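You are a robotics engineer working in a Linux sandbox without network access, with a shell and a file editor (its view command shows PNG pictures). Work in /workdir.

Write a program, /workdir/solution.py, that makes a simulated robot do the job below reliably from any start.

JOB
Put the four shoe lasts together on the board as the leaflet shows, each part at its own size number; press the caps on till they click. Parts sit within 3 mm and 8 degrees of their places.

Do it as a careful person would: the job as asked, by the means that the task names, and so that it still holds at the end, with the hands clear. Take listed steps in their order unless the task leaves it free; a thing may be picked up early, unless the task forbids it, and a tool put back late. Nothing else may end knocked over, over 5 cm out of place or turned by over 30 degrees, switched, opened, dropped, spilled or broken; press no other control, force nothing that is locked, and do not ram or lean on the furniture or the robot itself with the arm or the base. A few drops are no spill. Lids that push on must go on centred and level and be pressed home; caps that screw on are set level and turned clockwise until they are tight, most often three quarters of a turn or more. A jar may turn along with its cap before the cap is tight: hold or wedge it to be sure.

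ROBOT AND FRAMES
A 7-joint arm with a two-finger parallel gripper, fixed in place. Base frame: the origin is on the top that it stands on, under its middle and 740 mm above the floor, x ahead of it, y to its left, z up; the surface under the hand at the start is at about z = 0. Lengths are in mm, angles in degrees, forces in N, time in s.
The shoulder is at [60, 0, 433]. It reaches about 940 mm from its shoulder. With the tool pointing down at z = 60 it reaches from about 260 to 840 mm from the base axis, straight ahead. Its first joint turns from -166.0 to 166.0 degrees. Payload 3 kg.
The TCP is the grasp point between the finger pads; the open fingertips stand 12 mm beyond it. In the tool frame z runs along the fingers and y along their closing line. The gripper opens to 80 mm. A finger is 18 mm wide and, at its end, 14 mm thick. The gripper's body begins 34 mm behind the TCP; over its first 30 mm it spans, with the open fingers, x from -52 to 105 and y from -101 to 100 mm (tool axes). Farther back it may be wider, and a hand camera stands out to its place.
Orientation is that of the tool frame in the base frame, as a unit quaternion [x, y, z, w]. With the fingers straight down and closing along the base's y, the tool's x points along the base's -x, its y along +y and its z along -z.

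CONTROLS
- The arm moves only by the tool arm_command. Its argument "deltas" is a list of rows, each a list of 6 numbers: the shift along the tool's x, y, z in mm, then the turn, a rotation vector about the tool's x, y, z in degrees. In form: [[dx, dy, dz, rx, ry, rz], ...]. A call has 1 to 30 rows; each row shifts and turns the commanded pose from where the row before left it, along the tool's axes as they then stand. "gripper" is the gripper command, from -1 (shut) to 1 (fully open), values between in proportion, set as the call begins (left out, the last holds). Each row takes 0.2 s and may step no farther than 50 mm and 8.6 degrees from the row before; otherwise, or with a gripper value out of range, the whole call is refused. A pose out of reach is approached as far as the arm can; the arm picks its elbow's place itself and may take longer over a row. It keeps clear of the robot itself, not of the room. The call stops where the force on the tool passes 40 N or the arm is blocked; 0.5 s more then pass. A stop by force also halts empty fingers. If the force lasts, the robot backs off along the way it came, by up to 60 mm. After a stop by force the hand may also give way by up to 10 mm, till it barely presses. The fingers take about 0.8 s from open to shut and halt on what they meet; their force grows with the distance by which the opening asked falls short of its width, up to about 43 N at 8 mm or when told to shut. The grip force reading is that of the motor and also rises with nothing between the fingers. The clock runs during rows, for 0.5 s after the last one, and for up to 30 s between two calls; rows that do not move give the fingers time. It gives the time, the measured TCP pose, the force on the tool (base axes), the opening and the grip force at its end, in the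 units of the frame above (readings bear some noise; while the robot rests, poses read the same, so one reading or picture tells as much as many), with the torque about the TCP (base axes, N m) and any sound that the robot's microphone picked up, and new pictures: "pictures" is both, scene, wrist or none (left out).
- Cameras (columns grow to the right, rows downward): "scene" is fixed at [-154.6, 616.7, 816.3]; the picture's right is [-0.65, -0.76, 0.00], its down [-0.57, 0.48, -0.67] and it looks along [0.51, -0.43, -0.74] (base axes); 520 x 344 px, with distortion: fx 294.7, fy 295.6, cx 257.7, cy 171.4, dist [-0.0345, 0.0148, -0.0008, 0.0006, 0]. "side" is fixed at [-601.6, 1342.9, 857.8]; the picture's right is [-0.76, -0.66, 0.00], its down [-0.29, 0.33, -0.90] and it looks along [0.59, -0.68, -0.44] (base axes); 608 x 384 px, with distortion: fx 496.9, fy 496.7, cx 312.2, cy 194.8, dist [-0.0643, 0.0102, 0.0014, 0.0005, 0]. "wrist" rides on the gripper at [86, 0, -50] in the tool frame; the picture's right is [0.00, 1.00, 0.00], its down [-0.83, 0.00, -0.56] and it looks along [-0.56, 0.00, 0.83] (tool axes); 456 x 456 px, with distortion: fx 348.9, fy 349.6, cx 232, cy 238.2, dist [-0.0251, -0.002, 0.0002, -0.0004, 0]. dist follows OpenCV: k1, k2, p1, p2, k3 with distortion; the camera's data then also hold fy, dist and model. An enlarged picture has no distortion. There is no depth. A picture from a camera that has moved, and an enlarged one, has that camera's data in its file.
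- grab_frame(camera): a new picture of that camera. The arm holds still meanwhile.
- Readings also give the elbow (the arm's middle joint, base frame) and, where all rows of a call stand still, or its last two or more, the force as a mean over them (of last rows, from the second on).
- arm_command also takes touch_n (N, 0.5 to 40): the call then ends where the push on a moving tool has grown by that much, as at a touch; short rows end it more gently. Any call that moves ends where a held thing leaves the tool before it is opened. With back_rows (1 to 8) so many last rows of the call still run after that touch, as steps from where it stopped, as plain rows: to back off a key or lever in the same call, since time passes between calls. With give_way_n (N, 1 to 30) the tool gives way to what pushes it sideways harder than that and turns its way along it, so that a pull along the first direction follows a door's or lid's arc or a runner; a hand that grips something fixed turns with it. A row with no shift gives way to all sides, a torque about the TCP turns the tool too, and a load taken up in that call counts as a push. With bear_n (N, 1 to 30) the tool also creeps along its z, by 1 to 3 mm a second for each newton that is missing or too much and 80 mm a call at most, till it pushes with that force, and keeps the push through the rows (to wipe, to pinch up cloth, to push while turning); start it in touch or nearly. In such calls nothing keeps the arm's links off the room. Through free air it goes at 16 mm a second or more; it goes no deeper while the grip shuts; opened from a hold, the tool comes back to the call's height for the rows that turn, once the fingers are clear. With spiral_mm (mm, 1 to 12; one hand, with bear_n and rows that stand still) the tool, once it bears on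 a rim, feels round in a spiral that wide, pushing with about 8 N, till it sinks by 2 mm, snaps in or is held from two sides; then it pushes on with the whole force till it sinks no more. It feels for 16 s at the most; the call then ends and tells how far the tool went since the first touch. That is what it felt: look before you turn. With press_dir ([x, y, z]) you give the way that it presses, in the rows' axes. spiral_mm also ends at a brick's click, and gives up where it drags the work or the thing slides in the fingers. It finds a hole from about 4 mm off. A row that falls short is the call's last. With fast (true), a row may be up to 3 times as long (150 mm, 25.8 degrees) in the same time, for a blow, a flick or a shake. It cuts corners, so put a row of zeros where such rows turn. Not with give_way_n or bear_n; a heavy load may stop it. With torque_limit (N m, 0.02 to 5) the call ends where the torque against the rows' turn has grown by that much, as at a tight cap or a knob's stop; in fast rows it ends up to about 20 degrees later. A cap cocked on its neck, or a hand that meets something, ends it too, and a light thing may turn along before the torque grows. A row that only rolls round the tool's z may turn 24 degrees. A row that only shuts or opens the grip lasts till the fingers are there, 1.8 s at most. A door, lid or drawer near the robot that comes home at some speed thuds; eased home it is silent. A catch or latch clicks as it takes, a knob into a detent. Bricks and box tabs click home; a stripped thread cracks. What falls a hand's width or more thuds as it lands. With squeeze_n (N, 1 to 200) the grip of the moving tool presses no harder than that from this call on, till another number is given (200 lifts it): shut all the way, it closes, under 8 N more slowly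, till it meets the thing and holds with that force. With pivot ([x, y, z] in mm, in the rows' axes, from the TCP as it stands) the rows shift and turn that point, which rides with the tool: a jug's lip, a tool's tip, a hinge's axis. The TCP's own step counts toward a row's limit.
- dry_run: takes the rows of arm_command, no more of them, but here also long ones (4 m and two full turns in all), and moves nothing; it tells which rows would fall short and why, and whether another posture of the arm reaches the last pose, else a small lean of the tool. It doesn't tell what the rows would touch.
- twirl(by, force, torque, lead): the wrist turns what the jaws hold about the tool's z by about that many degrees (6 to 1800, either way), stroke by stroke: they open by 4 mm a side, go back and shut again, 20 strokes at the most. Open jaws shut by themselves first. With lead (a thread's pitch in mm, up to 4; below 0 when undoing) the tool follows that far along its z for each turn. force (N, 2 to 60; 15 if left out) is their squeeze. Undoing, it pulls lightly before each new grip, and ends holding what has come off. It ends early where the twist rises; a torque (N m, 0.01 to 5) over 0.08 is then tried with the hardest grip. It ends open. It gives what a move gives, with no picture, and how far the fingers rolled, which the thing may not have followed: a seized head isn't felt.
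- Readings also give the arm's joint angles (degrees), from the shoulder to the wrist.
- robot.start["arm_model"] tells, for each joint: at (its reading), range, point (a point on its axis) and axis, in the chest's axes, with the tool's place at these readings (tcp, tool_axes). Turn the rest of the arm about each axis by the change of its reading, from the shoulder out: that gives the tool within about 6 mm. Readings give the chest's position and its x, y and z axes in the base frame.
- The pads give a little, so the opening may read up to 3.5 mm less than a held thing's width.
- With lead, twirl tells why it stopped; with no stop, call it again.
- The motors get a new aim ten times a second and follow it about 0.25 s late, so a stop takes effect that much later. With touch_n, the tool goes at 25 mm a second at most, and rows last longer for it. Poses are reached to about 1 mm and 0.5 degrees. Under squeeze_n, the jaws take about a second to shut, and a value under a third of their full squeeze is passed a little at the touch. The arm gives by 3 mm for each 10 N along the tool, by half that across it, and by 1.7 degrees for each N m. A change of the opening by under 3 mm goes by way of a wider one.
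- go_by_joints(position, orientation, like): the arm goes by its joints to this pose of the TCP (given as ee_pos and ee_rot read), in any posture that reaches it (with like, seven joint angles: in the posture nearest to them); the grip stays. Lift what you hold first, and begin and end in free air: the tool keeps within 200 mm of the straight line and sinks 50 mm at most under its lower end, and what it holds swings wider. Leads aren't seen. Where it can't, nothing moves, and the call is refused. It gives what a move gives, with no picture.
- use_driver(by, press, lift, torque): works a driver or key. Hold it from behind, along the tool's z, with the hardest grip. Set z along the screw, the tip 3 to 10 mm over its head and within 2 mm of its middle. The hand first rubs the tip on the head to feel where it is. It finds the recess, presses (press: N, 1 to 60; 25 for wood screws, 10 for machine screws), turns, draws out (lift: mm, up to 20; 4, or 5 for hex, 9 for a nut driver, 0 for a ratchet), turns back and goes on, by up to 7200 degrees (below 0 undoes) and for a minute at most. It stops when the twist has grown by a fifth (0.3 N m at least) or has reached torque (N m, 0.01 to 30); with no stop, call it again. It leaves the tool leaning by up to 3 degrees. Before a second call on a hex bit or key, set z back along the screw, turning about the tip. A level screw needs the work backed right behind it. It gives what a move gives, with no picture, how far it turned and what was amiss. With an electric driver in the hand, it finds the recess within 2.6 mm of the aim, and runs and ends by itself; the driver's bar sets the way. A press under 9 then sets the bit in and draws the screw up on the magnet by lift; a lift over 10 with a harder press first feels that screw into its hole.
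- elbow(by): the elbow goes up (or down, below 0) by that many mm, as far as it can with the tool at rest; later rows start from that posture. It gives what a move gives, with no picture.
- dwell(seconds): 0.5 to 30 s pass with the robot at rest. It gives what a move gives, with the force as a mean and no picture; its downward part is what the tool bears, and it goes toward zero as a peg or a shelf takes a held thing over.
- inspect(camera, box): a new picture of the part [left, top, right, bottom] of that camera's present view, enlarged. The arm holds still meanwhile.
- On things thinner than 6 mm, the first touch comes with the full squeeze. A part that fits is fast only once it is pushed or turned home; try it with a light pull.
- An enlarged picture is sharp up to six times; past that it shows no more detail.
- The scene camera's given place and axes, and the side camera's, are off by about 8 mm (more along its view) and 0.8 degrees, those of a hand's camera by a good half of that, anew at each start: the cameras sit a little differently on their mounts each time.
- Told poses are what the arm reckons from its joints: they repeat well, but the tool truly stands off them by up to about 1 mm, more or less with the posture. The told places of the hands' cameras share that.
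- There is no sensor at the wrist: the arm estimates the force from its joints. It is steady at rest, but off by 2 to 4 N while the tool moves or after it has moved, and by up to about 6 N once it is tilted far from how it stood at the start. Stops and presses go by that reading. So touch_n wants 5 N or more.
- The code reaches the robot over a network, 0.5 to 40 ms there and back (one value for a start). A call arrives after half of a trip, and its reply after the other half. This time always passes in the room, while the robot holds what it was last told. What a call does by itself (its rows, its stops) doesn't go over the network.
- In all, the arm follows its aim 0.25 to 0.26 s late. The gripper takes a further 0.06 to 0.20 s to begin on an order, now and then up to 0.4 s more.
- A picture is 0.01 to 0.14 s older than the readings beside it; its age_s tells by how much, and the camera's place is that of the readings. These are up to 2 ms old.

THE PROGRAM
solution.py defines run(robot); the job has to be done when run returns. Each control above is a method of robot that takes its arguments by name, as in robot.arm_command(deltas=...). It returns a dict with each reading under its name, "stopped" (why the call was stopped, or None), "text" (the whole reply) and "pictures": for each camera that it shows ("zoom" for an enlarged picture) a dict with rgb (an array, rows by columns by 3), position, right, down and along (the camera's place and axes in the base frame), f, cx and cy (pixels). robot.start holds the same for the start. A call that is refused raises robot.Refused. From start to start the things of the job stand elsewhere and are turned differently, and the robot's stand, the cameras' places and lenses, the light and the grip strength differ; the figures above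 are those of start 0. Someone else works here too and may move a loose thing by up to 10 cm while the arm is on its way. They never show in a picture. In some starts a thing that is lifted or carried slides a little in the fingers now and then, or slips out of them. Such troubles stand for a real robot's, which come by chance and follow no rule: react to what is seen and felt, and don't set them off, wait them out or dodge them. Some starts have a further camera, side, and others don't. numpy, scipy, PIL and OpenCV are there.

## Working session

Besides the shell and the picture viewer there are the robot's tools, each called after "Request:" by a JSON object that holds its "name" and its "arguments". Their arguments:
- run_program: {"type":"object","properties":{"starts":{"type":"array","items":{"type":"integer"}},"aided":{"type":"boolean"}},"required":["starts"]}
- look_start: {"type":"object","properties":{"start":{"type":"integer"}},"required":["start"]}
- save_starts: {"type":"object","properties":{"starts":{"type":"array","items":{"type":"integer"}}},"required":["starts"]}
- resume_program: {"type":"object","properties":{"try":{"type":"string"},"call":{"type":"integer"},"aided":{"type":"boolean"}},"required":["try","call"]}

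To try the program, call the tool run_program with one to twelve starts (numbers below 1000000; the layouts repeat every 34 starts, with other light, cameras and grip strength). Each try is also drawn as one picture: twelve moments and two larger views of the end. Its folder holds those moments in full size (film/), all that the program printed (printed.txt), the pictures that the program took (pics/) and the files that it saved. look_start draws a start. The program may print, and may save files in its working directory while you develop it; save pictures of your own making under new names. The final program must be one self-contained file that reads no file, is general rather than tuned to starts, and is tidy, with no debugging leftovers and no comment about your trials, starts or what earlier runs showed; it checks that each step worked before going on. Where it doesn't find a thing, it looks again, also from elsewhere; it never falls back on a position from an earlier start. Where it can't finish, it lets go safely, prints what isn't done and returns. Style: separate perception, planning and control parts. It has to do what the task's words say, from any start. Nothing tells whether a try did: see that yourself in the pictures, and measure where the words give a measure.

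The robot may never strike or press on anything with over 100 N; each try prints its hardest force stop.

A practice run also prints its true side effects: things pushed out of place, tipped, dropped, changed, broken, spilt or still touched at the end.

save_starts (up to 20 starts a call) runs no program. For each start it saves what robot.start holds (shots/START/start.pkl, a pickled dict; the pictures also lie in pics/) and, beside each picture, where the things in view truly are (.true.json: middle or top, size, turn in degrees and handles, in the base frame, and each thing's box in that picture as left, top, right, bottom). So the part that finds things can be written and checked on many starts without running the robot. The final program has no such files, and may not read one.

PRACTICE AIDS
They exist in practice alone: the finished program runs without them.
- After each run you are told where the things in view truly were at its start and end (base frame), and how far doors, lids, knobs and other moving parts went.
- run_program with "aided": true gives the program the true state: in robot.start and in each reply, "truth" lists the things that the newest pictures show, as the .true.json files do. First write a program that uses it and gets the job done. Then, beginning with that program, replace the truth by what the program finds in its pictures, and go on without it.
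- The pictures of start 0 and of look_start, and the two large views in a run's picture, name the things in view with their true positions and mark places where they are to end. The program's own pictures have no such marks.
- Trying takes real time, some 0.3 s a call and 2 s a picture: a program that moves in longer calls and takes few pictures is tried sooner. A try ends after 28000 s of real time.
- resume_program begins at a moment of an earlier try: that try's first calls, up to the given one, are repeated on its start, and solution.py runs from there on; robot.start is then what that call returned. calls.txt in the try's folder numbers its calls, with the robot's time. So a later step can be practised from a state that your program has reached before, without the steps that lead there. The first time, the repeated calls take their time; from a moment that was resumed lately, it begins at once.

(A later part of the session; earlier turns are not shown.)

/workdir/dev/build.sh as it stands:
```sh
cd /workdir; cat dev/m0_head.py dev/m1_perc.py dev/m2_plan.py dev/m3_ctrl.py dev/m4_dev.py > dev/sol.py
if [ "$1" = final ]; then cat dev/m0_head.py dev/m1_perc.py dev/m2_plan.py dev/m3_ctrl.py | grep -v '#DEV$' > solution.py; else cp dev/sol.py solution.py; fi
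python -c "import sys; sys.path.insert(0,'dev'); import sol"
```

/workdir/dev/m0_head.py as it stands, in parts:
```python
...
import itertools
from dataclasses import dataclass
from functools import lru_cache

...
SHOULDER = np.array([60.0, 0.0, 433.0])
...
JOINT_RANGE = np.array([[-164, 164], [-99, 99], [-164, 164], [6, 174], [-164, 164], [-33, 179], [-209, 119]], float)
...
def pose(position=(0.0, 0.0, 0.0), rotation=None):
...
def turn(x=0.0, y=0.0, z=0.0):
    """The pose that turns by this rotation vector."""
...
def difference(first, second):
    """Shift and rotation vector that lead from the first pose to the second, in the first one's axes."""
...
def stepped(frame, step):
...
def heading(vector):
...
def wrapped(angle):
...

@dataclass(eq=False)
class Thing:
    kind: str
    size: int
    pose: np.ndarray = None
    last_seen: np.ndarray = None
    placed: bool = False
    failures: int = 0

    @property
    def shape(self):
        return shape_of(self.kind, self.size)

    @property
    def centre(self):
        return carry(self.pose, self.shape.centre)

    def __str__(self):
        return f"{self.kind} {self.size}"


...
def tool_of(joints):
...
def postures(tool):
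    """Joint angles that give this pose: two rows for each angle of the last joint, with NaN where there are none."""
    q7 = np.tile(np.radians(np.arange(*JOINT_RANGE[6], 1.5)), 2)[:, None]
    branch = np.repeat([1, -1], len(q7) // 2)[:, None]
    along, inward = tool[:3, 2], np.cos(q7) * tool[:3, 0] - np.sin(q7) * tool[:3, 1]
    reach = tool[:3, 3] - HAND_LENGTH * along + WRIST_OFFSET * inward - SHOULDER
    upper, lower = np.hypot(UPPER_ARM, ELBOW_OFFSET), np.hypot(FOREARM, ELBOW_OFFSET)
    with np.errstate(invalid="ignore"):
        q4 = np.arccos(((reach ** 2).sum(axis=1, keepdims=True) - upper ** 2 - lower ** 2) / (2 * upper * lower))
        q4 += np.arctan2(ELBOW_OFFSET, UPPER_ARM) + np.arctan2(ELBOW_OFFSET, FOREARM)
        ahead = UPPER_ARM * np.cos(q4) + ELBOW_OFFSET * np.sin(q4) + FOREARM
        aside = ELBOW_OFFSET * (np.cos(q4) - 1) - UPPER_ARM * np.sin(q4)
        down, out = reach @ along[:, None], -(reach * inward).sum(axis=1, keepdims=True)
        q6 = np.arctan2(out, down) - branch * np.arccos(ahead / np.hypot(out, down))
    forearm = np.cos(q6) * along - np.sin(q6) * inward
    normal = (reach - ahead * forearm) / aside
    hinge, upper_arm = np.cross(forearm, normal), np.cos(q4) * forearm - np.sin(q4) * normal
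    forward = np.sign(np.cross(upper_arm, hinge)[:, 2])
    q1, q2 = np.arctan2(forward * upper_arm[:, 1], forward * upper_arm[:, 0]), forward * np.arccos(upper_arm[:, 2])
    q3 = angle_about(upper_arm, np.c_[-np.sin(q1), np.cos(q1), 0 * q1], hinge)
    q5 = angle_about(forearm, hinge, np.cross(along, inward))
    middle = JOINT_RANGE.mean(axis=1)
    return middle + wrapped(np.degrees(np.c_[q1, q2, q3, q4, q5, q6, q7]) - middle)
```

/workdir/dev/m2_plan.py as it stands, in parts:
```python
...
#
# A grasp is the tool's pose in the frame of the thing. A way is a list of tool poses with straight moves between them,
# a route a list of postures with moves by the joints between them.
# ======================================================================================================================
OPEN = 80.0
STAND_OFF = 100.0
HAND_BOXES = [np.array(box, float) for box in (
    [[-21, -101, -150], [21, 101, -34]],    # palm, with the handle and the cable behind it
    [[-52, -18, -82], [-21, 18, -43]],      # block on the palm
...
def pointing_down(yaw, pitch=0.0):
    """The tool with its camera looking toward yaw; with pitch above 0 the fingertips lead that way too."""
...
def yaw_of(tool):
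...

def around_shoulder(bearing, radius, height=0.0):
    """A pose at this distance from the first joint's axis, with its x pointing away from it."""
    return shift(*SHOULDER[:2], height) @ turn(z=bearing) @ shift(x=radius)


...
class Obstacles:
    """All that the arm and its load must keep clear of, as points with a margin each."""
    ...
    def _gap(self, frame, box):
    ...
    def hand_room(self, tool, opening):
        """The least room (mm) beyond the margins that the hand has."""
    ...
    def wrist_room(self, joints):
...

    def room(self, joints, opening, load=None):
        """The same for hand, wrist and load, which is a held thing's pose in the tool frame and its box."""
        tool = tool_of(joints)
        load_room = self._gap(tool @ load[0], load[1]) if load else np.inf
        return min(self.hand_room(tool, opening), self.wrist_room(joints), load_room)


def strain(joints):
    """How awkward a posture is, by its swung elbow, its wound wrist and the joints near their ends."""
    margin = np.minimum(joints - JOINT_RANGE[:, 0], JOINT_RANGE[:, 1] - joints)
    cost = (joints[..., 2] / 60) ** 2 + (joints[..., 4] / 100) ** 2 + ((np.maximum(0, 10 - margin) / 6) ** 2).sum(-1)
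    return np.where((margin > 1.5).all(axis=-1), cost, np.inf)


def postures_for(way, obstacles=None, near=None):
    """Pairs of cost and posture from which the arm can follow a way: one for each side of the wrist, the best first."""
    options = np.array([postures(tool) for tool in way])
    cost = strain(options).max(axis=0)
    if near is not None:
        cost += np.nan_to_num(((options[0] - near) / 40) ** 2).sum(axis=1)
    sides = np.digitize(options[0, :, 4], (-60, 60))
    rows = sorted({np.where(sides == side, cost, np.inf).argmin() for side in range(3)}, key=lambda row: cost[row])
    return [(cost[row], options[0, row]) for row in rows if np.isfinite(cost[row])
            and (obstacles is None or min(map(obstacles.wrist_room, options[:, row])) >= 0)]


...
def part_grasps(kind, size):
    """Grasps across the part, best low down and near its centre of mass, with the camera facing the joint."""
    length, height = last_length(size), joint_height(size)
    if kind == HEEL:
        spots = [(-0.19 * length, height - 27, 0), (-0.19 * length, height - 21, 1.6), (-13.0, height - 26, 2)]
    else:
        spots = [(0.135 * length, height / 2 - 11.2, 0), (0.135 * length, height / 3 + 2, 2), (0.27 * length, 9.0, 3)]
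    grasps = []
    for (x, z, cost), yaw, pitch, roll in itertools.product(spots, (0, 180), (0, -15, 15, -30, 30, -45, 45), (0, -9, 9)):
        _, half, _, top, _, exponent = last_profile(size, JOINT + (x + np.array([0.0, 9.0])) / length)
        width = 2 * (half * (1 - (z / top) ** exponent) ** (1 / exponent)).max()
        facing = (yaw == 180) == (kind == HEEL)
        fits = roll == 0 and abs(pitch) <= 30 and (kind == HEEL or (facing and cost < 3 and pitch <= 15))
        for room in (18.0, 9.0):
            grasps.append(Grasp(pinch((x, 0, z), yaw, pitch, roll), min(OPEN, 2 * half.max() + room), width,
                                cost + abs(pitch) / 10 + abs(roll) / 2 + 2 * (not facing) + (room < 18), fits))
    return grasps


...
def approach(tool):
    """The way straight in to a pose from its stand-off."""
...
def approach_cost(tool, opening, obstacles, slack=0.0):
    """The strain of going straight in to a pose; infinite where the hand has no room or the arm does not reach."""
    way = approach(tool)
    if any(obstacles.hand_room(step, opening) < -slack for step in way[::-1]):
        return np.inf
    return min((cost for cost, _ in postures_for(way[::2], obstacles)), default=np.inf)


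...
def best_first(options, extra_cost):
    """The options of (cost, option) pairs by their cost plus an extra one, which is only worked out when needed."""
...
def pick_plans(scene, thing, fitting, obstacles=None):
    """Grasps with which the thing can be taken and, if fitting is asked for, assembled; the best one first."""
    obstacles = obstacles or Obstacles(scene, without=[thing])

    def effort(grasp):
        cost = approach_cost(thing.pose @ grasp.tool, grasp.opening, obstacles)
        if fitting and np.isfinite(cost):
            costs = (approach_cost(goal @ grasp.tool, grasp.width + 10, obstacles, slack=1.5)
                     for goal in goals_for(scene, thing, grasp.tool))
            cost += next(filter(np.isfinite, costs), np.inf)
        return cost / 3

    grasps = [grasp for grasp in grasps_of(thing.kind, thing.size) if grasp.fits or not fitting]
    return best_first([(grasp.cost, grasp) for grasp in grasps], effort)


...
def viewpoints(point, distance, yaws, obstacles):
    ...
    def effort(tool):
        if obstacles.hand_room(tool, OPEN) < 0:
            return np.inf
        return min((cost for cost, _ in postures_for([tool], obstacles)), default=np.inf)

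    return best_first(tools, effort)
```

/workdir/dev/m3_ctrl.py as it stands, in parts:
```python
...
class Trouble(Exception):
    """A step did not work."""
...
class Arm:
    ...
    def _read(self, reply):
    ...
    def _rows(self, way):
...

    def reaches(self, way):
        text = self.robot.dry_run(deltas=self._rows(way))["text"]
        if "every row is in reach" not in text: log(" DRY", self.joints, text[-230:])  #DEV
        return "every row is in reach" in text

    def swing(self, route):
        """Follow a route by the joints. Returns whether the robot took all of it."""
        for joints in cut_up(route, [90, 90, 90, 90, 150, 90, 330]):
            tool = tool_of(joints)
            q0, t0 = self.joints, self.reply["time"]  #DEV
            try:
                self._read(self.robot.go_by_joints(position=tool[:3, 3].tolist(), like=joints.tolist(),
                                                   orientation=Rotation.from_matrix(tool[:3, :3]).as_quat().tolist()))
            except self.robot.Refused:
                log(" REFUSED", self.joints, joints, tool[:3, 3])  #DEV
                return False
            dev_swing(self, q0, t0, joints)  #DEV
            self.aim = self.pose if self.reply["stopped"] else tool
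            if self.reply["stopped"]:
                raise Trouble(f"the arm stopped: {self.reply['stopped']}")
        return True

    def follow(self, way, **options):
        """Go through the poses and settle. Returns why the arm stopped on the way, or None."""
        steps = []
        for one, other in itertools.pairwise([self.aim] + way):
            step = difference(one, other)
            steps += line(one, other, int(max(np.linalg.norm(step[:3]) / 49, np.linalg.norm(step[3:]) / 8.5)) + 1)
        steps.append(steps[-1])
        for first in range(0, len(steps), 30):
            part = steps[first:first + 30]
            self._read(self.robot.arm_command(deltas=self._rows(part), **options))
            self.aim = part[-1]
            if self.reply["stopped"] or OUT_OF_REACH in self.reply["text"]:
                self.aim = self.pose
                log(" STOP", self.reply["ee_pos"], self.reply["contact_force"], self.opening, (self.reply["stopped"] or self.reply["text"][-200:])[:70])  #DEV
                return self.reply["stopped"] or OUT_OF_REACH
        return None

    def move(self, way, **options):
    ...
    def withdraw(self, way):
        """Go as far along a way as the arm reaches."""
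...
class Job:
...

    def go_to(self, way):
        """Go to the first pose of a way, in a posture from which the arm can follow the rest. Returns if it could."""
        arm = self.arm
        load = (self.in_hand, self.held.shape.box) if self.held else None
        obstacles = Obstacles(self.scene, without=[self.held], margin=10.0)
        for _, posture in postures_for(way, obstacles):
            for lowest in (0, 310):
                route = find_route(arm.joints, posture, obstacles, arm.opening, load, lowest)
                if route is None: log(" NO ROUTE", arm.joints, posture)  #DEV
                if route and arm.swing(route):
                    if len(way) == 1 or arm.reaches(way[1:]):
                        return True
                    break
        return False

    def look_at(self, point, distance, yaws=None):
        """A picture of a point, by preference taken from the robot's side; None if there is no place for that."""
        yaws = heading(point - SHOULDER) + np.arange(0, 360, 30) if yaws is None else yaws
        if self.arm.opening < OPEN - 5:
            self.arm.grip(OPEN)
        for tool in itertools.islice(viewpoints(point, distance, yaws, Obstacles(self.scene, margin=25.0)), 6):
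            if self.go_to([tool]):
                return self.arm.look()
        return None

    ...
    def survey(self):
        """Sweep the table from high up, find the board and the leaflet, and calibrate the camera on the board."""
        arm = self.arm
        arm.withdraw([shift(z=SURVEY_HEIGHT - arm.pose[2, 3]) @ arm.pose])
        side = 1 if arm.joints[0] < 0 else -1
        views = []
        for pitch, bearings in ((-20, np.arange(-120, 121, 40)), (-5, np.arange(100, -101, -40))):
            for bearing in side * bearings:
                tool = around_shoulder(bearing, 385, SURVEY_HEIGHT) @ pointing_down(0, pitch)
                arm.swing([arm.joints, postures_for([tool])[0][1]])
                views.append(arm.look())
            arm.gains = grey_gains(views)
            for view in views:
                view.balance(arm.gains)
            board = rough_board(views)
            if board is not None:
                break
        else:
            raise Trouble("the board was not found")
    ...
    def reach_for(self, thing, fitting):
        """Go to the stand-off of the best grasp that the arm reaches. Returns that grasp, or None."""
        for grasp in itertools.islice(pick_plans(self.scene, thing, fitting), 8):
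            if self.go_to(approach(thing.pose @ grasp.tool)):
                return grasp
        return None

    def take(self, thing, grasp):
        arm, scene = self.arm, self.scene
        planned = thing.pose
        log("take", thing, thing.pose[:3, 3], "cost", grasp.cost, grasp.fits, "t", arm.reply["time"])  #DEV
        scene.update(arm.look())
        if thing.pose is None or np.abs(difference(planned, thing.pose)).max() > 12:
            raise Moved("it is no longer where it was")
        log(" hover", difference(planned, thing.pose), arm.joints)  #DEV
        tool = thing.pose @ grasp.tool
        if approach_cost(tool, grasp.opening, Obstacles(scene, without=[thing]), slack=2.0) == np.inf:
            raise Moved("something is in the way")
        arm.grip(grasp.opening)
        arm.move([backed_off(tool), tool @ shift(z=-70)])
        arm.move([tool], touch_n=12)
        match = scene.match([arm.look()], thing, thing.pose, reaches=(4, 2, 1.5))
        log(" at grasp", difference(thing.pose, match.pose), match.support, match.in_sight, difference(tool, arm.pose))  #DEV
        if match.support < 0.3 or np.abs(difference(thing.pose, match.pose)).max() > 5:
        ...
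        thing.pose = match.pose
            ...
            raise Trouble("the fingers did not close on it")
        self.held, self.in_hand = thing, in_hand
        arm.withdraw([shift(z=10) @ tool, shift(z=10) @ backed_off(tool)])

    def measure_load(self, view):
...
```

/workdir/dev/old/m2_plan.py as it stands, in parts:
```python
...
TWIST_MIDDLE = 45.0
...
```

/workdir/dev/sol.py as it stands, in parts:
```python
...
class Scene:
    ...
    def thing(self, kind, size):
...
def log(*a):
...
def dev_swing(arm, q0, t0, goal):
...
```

View /workdir/pics/a.png

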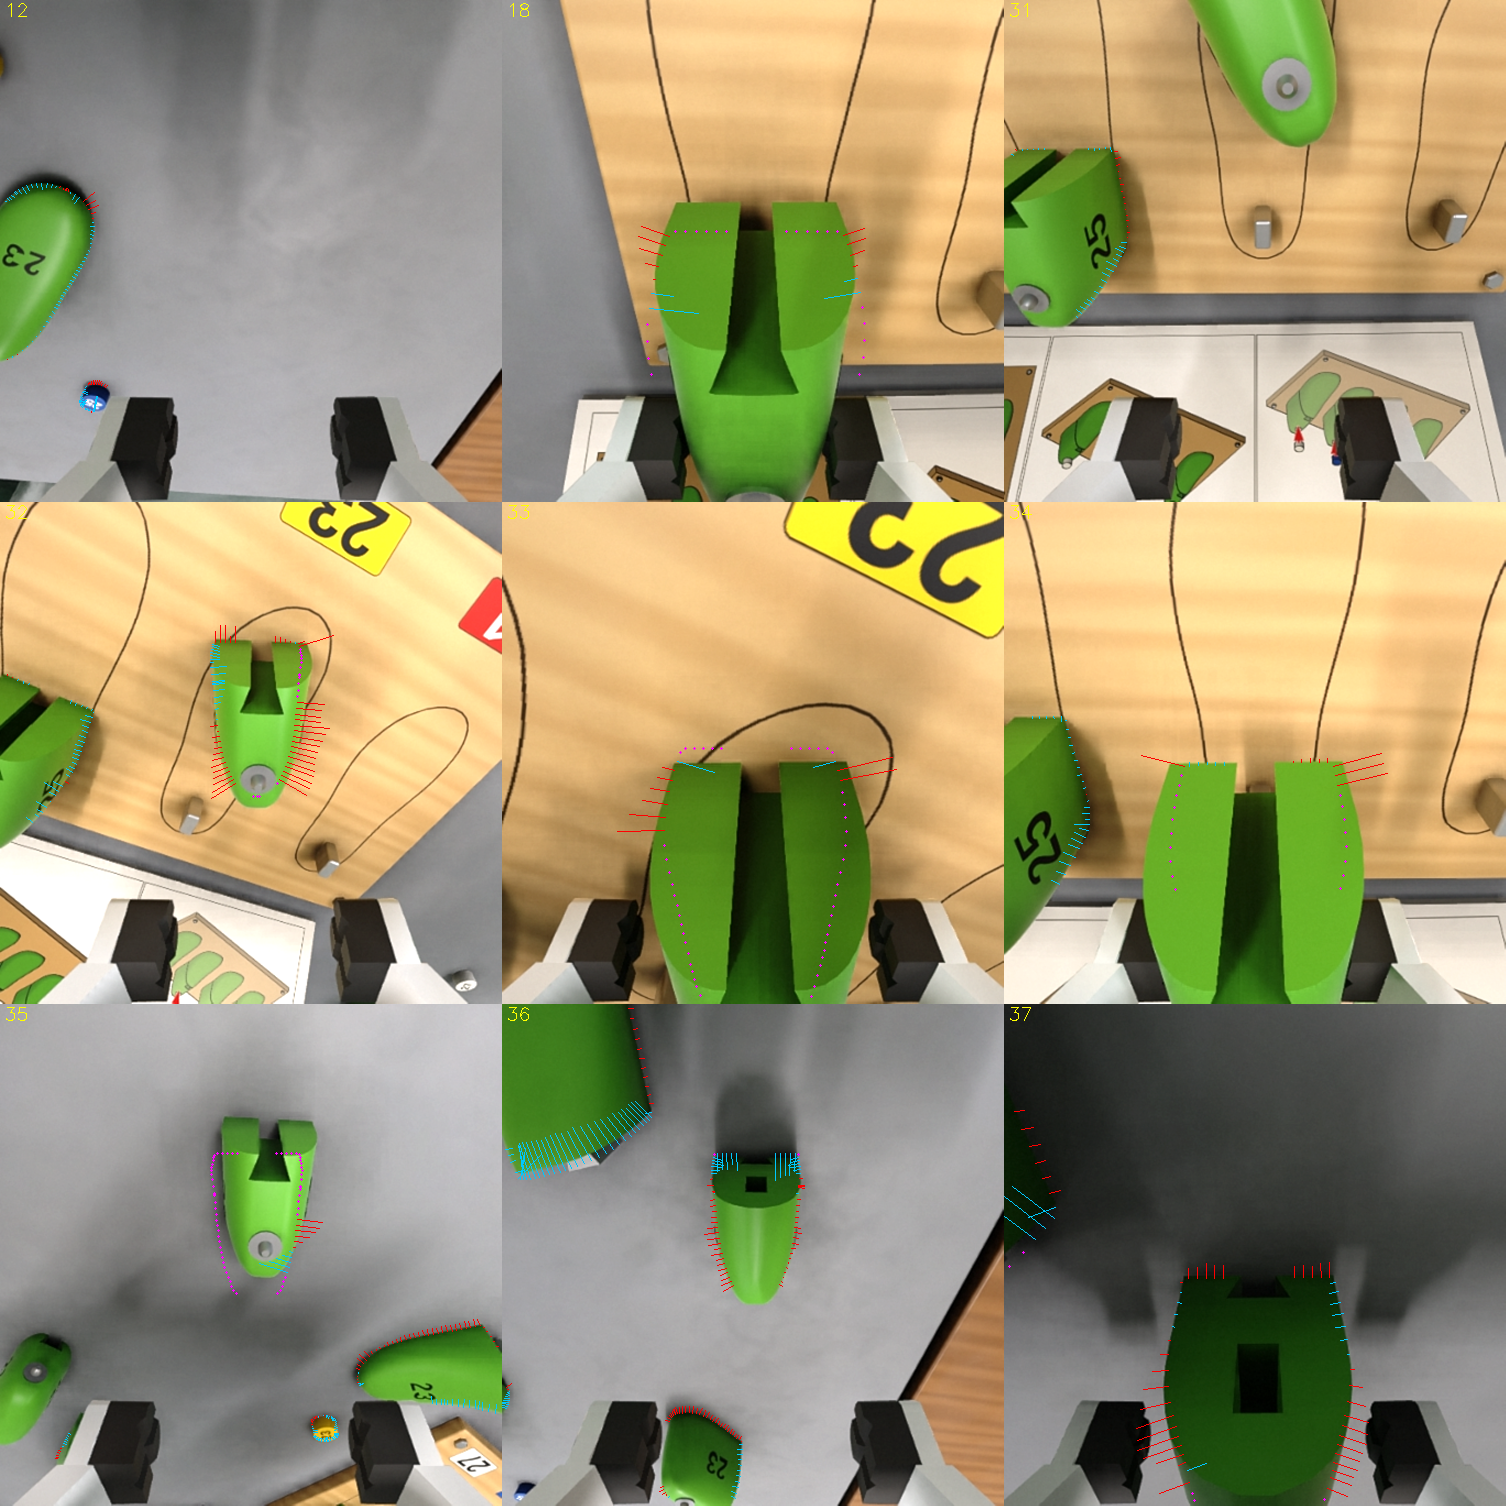

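```bash
cd /workdir && python - <<'E'
p='dev/m0_head.py'; s=open(p).read()
s=s.replace('''    q1, q2 = np.arctan2(forward * upper_arm[:, 1], forward * upper_arm[:, 0]), forward * np.arccos(upper_arm[:, 2])
''','''    q1 = np.arctan2(forward * upper_arm[:, 1], forward * upper_arm[:, 0])
    q2 = forward * np.arccos(np.clip(upper_arm[:, 2], -1, 1))
''')
open(p,'w').write(s)

p='dev/m2_plan.py'; s=open(p).read()
s=s.replace('''A way is a list of tool poses with straight moves between them,
# a route a list of postures with moves by the joints between them.''','''A way is a list of tool poses with straight moves between them.
# A posture is the seven joint angles.''')
s=s.replace('''def around_shoulder(''','''def bearing_of(tool):
    return heading(tool[:3, 3] - SHOULDER)


def twist_of(tool, near):
    """How far the wrist is wound: the tool's yaw against its bearing from the shoulder."""
    return near + wrapped(yaw_of(tool) - bearing_of(tool) - near)


def around_shoulder(''')
a=s.index('    def room(self'); b=s.index('def strain(')
s=s[:a]+'''    def room(self, tool, opening, load=None, joints=None):
        """The same for hand, wrist and load, which is a held thing's pose in the tool frame and its box."""
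        joints = easiest_posture([tool])[1] if joints is None else joints
        if joints is None:
            return -np.inf
        load_room = self._gap(tool @ load[0], load[1]) if load else np.inf
        return min(self.hand_room(tool, opening), self.wrist_room(joints), load_room)


'''+s[b:]
a=s.index('def postures_for('); b=s.index('@dataclass\nclass Grasp')
s=s[:a]+'''def easiest_posture(way):
    """The least strain with which the arm can follow a way, and the posture at its end (None if it can't)."""
    options = np.array([postures(tool) for tool in way])
    cost = strain(options).max(axis=0)
    return cost.min(), options[-1, cost.argmin()] if np.isfinite(cost.min()) else None


def swings(start, goal, twists):
    """Ways round the shoulder from start to goal, the most direct one first. twists: the wrist's at both ends."""
    first, last = (np.array([bearing_of(tool), np.linalg.norm((tool[:3, 3] - SHOULDER)[:2]), tool[2, 3], twist, share])
                   for tool, twist, share in zip((start, goal), twists, (0, 1)))
    leans = [turn(z=-yaw_of(tool)) @ pose(rotation=tool[:3, :3]) for tool in (start, goal)]
    lean = difference(*leans)
    for height, radii in itertools.product((0, 170, 230, 310, 390), ((0, 900), (330, 900), (330, 500), (330, 380))):
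        ends = [np.r_[end[0], np.clip(end[1], *radii), max(end[2], height), end[3:]] for end in (first, last)]
        way = []
        for one, other in itertools.pairwise([first, *ends, last]):
            span = other - one
            length = np.linalg.norm([np.radians(span[0]) * max(one[1], other[1]), span[1], span[2]])
            angle = np.hypot(span[0] + span[3], np.linalg.norm(lean[3:]) * span[4])
            count = int(np.ceil(max(length / 44, angle / 8) - 1e-6))
            way += [around_shoulder(*station[:3]) @ turn(z=station[3]) @ stepped(leans[0], lean * station[4])
                    for station in np.linspace(one, other, count + 1)[1:]]
        yield way or [goal]


def free_swings(joints, goal, obstacles, opening, load=None):
    """A few swings from a posture to a pose that are within reach and have room all the way."""
    start = tool_of(joints)
    twist = twist_of(start, np.clip(joints[4] * np.cos(np.radians(joints[5])) * -1 - joints[6], -120, 210))
    needed = min(0.0, obstacles.room(start, opening, load, joints), obstacles.room(goal, opening, load)) - 1.0
    windings = sorted(twist_of(goal, TWIST_MIDDLE) + np.array([-360, 0, 360]), key=lambda end: abs(end - TWIST_MIDDLE))
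    for end in (end for end in windings if abs(end - TWIST_MIDDLE) < 200):
        yield from itertools.islice((way for way in swings(start, goal, (twist, end))
                                     if all(obstacles.room(tool, opening, load) >= needed for tool in way)), 2)


def cut_up(start, goal, step):
    """The postures from one to another, without the first, so close that no joint turns by more than the step."""
    return np.linspace(start, goal, int(np.ceil(np.abs(goal - start).max() / step)) + 1)[1:]


def relaxed_postures(joints, obstacles, opening, load=None):
    """Easy postures nearby to which the arm can go by its joints with room all the way."""
    start = tool_of(joints)
    twist = np.clip(twist_of(start, -joints[4] - joints[6]), -100, 190)
    needed = min(0.0, obstacles.room(start, opening, load, joints)) - 1.0
    for radius, height in ((np.linalg.norm((start[:3, 3] - SHOULDER)[:2]), 170), (370, 190), (360, 280), (380, 420)):
        tool = around_shoulder(bearing_of(start), np.clip(radius, 360, 600), max(height, start[2, 3]))
        _, goal = easiest_posture([tool @ pointing_down(twist)])
        if goal is not None and all(obstacles.room(tool_of(between), opening, load, between) >= needed
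                                    for between in cut_up(joints, goal, 4)):
            yield goal


'''+s[b:]
s=s.replace("np.clip(joints[4] * np.cos(np.radians(joints[5])) * -1 - joints[6], -120, 210)","-joints[4] - joints[6]")
s=s.replace('STAND_OFF = 100.0\n','STAND_OFF = 100.0\nTWIST_MIDDLE = -JOINT_RANGE[6].mean()\n')
s=s.replace('''    return min((cost for cost, _ in postures_for(way[::2], obstacles)), default=np.inf)
''','''    cost, joints = easiest_posture(way[::2])
    return cost if joints is not None and obstacles.wrist_room(joints) >= 0 else np.inf
''')
s=s.replace('''        if obstacles.hand_room(tool, OPEN) < 0:
            return np.inf
        return min((cost for cost, _ in postures_for([tool], obstacles)), default=np.inf)
''','''        return easiest_posture([tool])[0] if obstacles.room(tool, OPEN) >= 0 else np.inf
''')
s=s.replace('''    return best_first([(grasp.cost, grasp) for grasp in grasps], effort)''','''    return best_first([(grasp.cost + 2.5 * thing.tried.count(grasp), grasp) for grasp in grasps], effort)''')
s=s.replace('@dataclass\nclass Grasp','@dataclass(eq=False)\nclass Grasp')
s=s.replace('''        spots = [(-0.19 * length, height - 27, 0),''','''        spots = [(-0.19 * length, height - 32, 0), (-0.19 * length, height - 27, 0.7),''')
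open(p,'w').write(s)

p='dev/m0_head.py'; s=open(p).read()
s=s.replace('from dataclasses import dataclass\n','from dataclasses import dataclass, field\n').replace('''    failures: int = 0
''','''    failures: float = 0.0
    tried: list = field(default_factory=list)
''')
open(p,'w').write(s)

p='dev/m3_ctrl.py'; s=open(p).read()
a=s.index('    def reaches('); b=s.index('    def follow(')
s=s[:a]+'''    def reaches(self, way):
        stride = int(np.ceil(len(way) / 29))
        try:
            text = self.robot.dry_run(deltas=self._rows(way[::-stride][::-1]))["text"]
        except self.robot.Refused:
            return False
        if "every row is in reach" not in text: log(" DRY", self.joints, len(way), way[-1][:3, 3], text[-230:])  #DEV
        return "every row is in reach" in text

    def take_posture(self, goal):
        """Go by the joints, in legs so short that the robot has no cause for a detour. Returns if it got there."""
        for joints in cut_up(self.joints, goal, 40):
            tool = tool_of(joints)
            q0, t0 = self.joints, self.reply["time"]  #DEV
            try:
                self._read(self.robot.go_by_joints(position=tool[:3, 3].tolist(), like=joints.tolist(),
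                                                   orientation=Rotation.from_matrix(tool[:3, :3]).as_quat().tolist()))
            except self.robot.Refused:
                log(" REFUSED", self.joints, joints, tool[:3, 3])  #DEV
                return False
            dev_swing(self, q0, t0, joints)  #DEV
            self.aim = self.pose if self.reply["stopped"] else tool
            if self.reply["stopped"]:
                raise Trouble(f"the arm stopped: {self.reply['stopped']}")
        return True

'''+s[b:]
a=s.index('    def go_to('); b=s.index('    def look_at(')
s=s[:a]+'''    def surroundings(self):
        """The obstacles, the opening and the load for a move through free air."""
        load = (self.in_hand, self.held.shape.box) if self.held else None
        return Obstacles(self.scene, without=[self.held], margin=10.0), self.arm.opening, load

    def relax(self):
        """Undo the swing of elbow and wrist that the arm gathers in long moves and in tight places."""
        arm = self.arm
        for _ in range(2):
            if abs(arm.joints[2]) < 35 and abs(arm.joints[4]) < 50:
                return
            log(" relax", arm.joints, arm.pose[:3, 3])  #DEV
            goal = next(relaxed_postures(arm.joints, *self.surroundings()), None)
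            if goal is None or not arm.take_posture(goal):
                roomy = around_shoulder(bearing_of(arm.pose), 360, max(arm.pose[2, 3], 200))
                way = next(free_swings(arm.joints, roomy @ turn(z=-bearing_of(arm.pose)) @ pose(rotation=arm.pose[:3, :3]),
                                       *self.surroundings()), None)
                log(" relax by way of", way and way[-1][:3, 3])  #DEV
                arm.withdraw(way or [arm.pose])

    def go_to(self, way):
        """Go to the first pose of a way if the arm can follow the rest from there. Returns whether it did."""
        self.relax()
        for swing in free_swings(self.arm.joints, way[0], *self.surroundings()):
            if self.arm.reaches(swing + way[1:]):
                self.arm.move(swing)
                return True
        return False

'''+s[b:]
s=s.replace('''                arm.swing([arm.joints, postures_for([tool])[0][1]])
''','''                arm.withdraw(next(swings(arm.pose, tool, (twist_of(arm.pose, -arm.joints[6]), 0))))
''')
s=s.replace('''            if self.go_to(approach(thing.pose @ grasp.tool)):
''','''            if self.go_to(approach(thing.pose @ grasp.tool)[::2]):
''')
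s=s.replace('''        self.held, self.in_hand = thing, in_hand
''','''        self.held, self.in_hand = thing, in_hand
        thing.tried.append(grasp)
''')
open(p,'w').write(s)
E
sh dev/build.sh; python - <<'E'
import sys; sys.path.insert(0,'/workdir/dev')
from dbg import *
for q in ([-37.9, 28.3, -29.3, 133.5, -147.6, -24.9, 55.0],[-45.9, 18.9, -17.7, 171.1, -31.1, -10.8, -167.0],[ 33.5 , 21.9 , -7.6, 161. , 133.6 ,  3.9 , 72.9],[-45.1, 27.7, -38.9, 144.1, 53.0, 21.4, 46.2],[46.9, -54.4, -94.7, 150.9, -74.1, 57.7, -102.9],[-22.1, 46.0, 58.9, 134.5, -69.1, 41.0, -172.8],[9.9, 50.2, 4.1, 103.3, 111.5, -32.6, -52.9]):
    q=np.array(q); print(twist_of(tool_of(q),-q[4]-q[6]), -q[4]-q[6])
E
```

```text
91.00347375046616 92.6
190.7706779807189 198.1
-187.04355681033638 -206.5
-84.41737547430456 -99.2
151.91577709925673 177.0
218.5385129422048 241.9
-49.983646559271456 -58.6
```

Request:
{"name": "run_program", "arguments": {"starts": [1,3,20,12,27,4]}}

```text
start 1: the program ran to its end; ended at 404 s after 338 calls; force stops 0; side effects: none; picture: runs/016_start1/film.png
truly, at the start (base frame, mm): heel block middle [231.0, -313.0, 30.0], turned 52.0 degrees; last forepart middle [267.0, 588.0, 25.0], turned 81.0 degrees; heel block middle [336.0, 452.0, 32.0], turned -129.0 degrees; last forepart middle [294.0, -178.0, 27.0], turned 82.0 degrees; heel block middle [171.0, -207.0, 33.0], turned 99.0 degrees; last forepart middle [458.0, 564.0, 28.0], turned -6.0 degrees; heel block middle [29.0, 421.0, 35.0], turned -11.0 degrees; last forepart middle [254.0, -91.0, 30.0], turned -94.0 degrees; size cap middle [140.0, 593.0, 6.0], turned 11.0 degrees; size cap middle [385.0, -238.0, 6.0], turned -90.0 degrees; size cap middle [538.0, -110.0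, 6.0], turned 139.0 degrees; size cap middle [360.0, 585.0, 6.0], turned 99.0 degrees; leaflet middle [546.0, 185.0, 133.0], turned -90.0 degrees
truly, at the end (base frame, mm): heel block middle [338.0, 318.0, 44.0], turned -90.0 degrees; last forepart middle [271.0, 320.0, 39.0], turned -91.0 degrees; heel block middle [340.0, 226.0, 46.0], turned -90.0 degrees; last forepart middle [267.0, 227.0, 41.0], turned -90.0 degrees; heel block middle [343.0, 134.0, 47.0], turned -90.0 degrees; last forepart middle [264.0, 136.0, 42.0], turned -91.0 degrees; heel block middle [346.0, 42.0, 49.0], turned -90.0 degrees; last forepart middle [260.0, 44.0, 44.0], turned -90.0 degrees; size cap middle [344.0, 318.0, 75.0], turned 161.0 degrees; size cap middle [346.0, 226.0, 78.0], turned 179.0 degrees; size cap middle [350.0, 134.0, 81.0], turned -102.0 degrees; size cap middle [353.0, 42.0, 84.0], turned 9.0 degrees; leaflet middle [546.0, 185.0, 133.0], turned -90.0 degrees
All four lasts are together.

start 3: the program ran to its end; ended at 420 s after 326 calls; force stops 0; side effects: none; picture: runs/016_start3/film.png
truly, at the start (base frame, mm): heel block middle [324.0, -475.0, 30.0], turned -152.0 degrees; last forepart middle [351.0, 351.0, 25.0], turned -27.0 degrees; heel block middle [220.0, 211.0, 32.0], turned 63.0 degrees; last forepart middle [419.0, -370.0, 27.0], turned -95.0 degrees; heel block middle [132.0, -365.0, 33.0], turned -99.0 degrees; last forepart middle [44.0, 256.0, 28.0], turned -8.0 degrees; heel block middle [212.0, 439.0, 35.0], turned 52.0 degrees; last forepart middle [320.0, -280.0, 30.0], turned -98.0 degrees; size cap middle [441.0, 336.0, 6.0], turned 52.0 degrees; size cap middle [474.0, -265.0, 6.0], turned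 -11.0 degrees; size cap middle [498.0, -219.0, 6.0], turned -162.0 degrees; size cap middle [538.0, 334.0, 6.0], turned 90.0 degrees; leaflet middle [536.0, 31.0, 133.0], turned -89.0 degrees
truly, at the end (base frame, mm): heel block middle [338.0, 118.0, 44.0], turned -90.0 degrees; last forepart middle [272.0, 119.0, 39.0], turned -90.0 degrees; heel block middle [341.0, 26.0, 46.0], turned -90.0 degrees; last forepart middle [268.0, 28.0, 41.0], turned -90.0 degrees; heel block middle [344.0, -66.0, 47.0], turned -90.0 degrees; last forepart middle [264.0, -65.0, 42.0], turned -90.0 degrees; heel block middle [346.0, -158.0, 49.0], turned -90.0 degrees; last forepart middle [260.0, -157.0, 44.0], turned -90.0 degrees; size cap middle [344.0, 118.0, 75.0], turned -11.0 degrees; size cap middle [347.0, 26.0, 78.0], turned -81.0 degrees; size cap middle [498.0, -219.0, 6.0], turned -162.0 degrees; size cap middle [353.0, -158.0, 84.0], turned -41.0 degrees; leaflet middle [536.0, 31.0, 133.0], turned -89.0 degrees
forepart 25: it has shifted in the fingers
cap 25: no grasp reaches it
cap 25: no grasp reaches it
cap 25: no grasp reaches it
Not done: cap 25

start 20: the program ran to its end; ended at 362 s after 286 calls; force stops 0; side effects: none; picture: runs/016_start20/film.png
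truly, at the start (base frame, mm): heel block middle [344.0, -240.0, 30.0], turned -110.0 degrees; last forepart middle [591.0, 594.0, 25.0], turned 88.0 degrees; heel block middle [216.0, 651.0, 32.0], turned -112.0 degrees; last forepart middle [493.0, -260.0, 27.0], turned 53.0 degrees; heel block middle [180.0, -245.0, 33.0], turned -171.0 degrees; last forepart middle [598.0, 411.0, 28.0], turned -74.0 degrees; heel block middle [179.0, 527.0, 35.0], turned -118.0 degrees; last forepart middle [411.0, -124.0, 30.0], turned -111.0 degrees; size cap middle [281.0, 443.0, 6.0], turned -121.0 degrees; size cap middle [417.0, 466.0, 6.0], turned -166.0 degrees; leaflet middle [591.0, 130.0, 133.0], turned -90.0 degrees
truly, at the end (base frame, mm): heel block middle [388.0, 268.0, 44.0], turned -90.0 degrees; last forepart middle [322.0, 269.0, 39.0], turned -90.0 degrees; heel block middle [390.0, 176.0, 46.0], turned -90.0 degrees; last forepart middle [318.0, 178.0, 41.0], turned -90.0 degrees; heel block middle [394.0, 84.0, 47.0], turned -91.0 degrees; last forepart middle [598.0, 411.0, 28.0], turned -74.0 degrees; heel block middle [396.0, -8.0, 49.0], turned -90.0 degrees; last forepart middle [310.0, -7.0, 44.0], turned -89.0 degrees; size cap middle [393.0, 268.0, 75.0], turned -12.0 degrees; size cap middle [396.0, 176.0, 78.0], turned 105.0 degrees; size cap middle [400.0, 84.0, 81.0], turned 125.0 degrees; size cap middle [403.0, -8.0, 84.0], turned -156.0 degrees; leaflet middle [591.0, 130.0, 133.0], turned -90.0 degrees
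forepart 25: no grasp reaches it
forepart 25: no grasp reaches it
forepart 25: no grasp reaches it
Not done: forepart 25

start 12: the program ran to its end; ended at 472 s after 366 calls; force stops 0; side effects: none; picture: runs/016_start12/film.png
truly, at the start (base frame, mm): heel block middle [241.0, -464.0, 30.0], turned -99.0 degrees; last forepart middle [541.0, 407.0, 25.0], turned -154.0 degrees; heel block middle [196.0, 334.0, 32.0], turned -103.0 degrees; last forepart middle [311.0, -315.0, 27.0], turned -136.0 degrees; heel block middle [101.0, -288.0, 33.0], turned 90.0 degrees; last forepart middle [260.0, 460.0, 28.0], turned -175.0 degrees; heel block middle [66.0, 423.0, 35.0], turned 147.0 degrees; last forepart middle [371.0, -143.0, 30.0], turned -84.0 degrees; size cap middle [-13.0, 462.0, 6.0], turned -120.0 degrees; size cap middle [486.0, -226.0, 6.0], turned -4.0 degrees; size cap middle [159.0, -143.0, 6.0], turned 117.0 degrees; size cap middle [409.0, 282.0, 6.0], turned 38.0 degrees; leaflet middle [551.0, 50.0, 133.0], turned -89.0 degrees
truly, at the end (base frame, mm): heel block middle [338.0, 218.0, 44.0], turned -89.0 degrees; last forepart middle [272.0, 219.0, 39.0], turned -90.0 degrees; heel block middle [341.0, 126.0, 46.0], turned -90.0 degrees; last forepart middle [267.0, 127.0, 41.0], turned -90.0 degrees; heel block middle [343.0, 34.0, 47.0], turned -91.0 degrees; last forepart middle [264.0, 38.0, 42.0], turned -93.0 degrees; heel block middle [346.0, -58.0, 49.0], turned -90.0 degrees; last forepart middle [260.0, -56.0, 44.0], turned -91.0 degrees; size cap middle [343.0, 218.0, 75.0], turned 132.0 degrees; size cap middle [347.0, 126.0, 78.0], turned 67.0 degrees; size cap middle [350.0, 34.0, 81.0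], turned 175.0 degrees; size cap middle [353.0, -58.0, 84.0], turned 28.0 degrees; leaflet middle [551.0, 50.0, 133.0], turned -89.0 degrees
cap 25: something is in the way
All four lasts are together.

start 27: the program ran to its end; ended at 263 s after 220 calls; force stops 0; side effects: ls fore25 is still touched; picture: runs/016_start27/film.png
truly, at the start (base frame, mm): heel block middle [388.0, -410.0, 30.0], turned 62.0 degrees; last forepart middle [420.0, 424.0, 25.0], turned 162.0 degrees; heel block middle [142.0, 449.0, 32.0], turned 44.0 degrees; last forepart middle [365.0, -243.0, 27.0], turned -34.0 degrees; heel block middle [259.0, -131.0, 33.0], turned 102.0 degrees; last forepart middle [272.0, 511.0, 28.0], turned 15.0 degrees; heel block middle [295.0, 644.0, 35.0], turned 156.0 degrees; last forepart middle [137.0, -207.0, 30.0], turned -167.0 degrees; size cap middle [487.0, 446.0, 6.0], turned 107.0 degrees; size cap middle [277.0, -323.0, 6.0], turned -46.0 degrees; size cap middle [483.0, -136.0, 6.0], turned 1.0 degrees; size cap middle [564.0, 480.0, 6.0], turned -88.0 degrees; leaflet middle [590.0, 132.0, 133.0], turned -90.0 degrees
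truly, at the end (base frame, mm): heel block middle [388.0, 268.0, 44.0], turned -90.0 degrees; last forepart middle [412.0, 385.0, 25.0], turned 93.0 degrees; heel block middle [391.0, 176.0, 46.0], turned -90.0 degrees; last forepart middle [318.0, 178.0, 41.0], turned -91.0 degrees; heel block middle [394.0, 84.0, 47.0], turned -90.0 degrees; last forepart middle [316.0, 88.0, 103.0], turned -91.0 degrees; heel block middle [396.0, -8.0, 49.0], turned -90.0 degrees; last forepart middle [137.0, -207.0, 30.0], turned -167.0 degrees; size cap middle [487.0, 446.0, 6.0], turned 107.0 degrees; size cap middle [277.0, -323.0, 6.0], turned -46.0 degrees; size cap middle [483.0, -136.0, 6.0], turned 1.0 degrees; size cap middle [564.0, 480.0, 6.0], turned -88.0 degrees; leaflet middle [590.0, 132.0, 133.0], turned -90.0 degrees
forepart 21: the arm stopped: stopped in row 5: the held thing left the tool; the commanded pose is now the measured one
forepart 25: it has shifted in the fingers
no place for it is in reach
Not done: forepart 21, forepart 25, forepart 27, cap 21, cap 23, cap 25, cap 27

start 4: the program ran to its end; ended at 354 s after 288 calls; force stops 0; side effects: none; picture: runs/016_start4/film.png
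truly, at the start (base frame, mm): heel block middle [248.0, -424.0, 30.0], turned 133.0 degrees; last forepart middle [405.0, 166.0, 25.0], turned -53.0 degrees; heel block middle [398.0, 281.0, 32.0], turned -51.0 degrees; last forepart middle [451.0, -454.0, 27.0], turned -153.0 degrees; heel block middle [123.0, -300.0, 33.0], turned -16.0 degrees; last forepart middle [302.0, 409.0, 28.0], turned -100.0 degrees; heel block middle [252.0, 286.0, 35.0], turned -1.0 degrees; last forepart middle [387.0, -332.0, 30.0], turned -104.0 degrees; size cap middle [521.0, 422.0, 6.0], turned -129.0 degrees; size cap middle [257.0, -499.0, 6.0], turned 101.0 degrees; size cap middle [179.0, -373.0, 6.0], turned 50.0 degrees; size cap middle [501.0, 225.0, 6.0], turned 148.0 degrees
truly, at the end (base frame, mm): heel block middle [388.0, 68.0, 44.0], turned -89.0 degrees; last forepart middle [322.0, 68.0, 39.0], turned -90.0 degrees; heel block middle [390.0, -24.0, 46.0], turned -90.0 degrees; last forepart middle [317.0, -22.0, 41.0], turned -91.0 degrees; heel block middle [393.0, -116.0, 47.0], turned -90.0 degrees; last forepart middle [314.0, -115.0, 42.0], turned -90.0 degrees; heel block middle [396.0, -208.0, 49.0], turned -91.0 degrees; last forepart middle [311.0, -205.0, 44.0], turned -91.0 degrees; size cap middle [393.0, 68.0, 75.0], turned 102.0 degrees; size cap middle [396.0, -24.0, 78.0], turned 121.0 degrees; size cap middle [400.0, -116.0, 81.0], turned 120.0 degrees; size cap middle [403.0, -208.0, 84.0], turned 178.0 degrees; leaflet middle [589.0, -47.0, 133.0], turned -90.0 degrees
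All four lasts are together.
```

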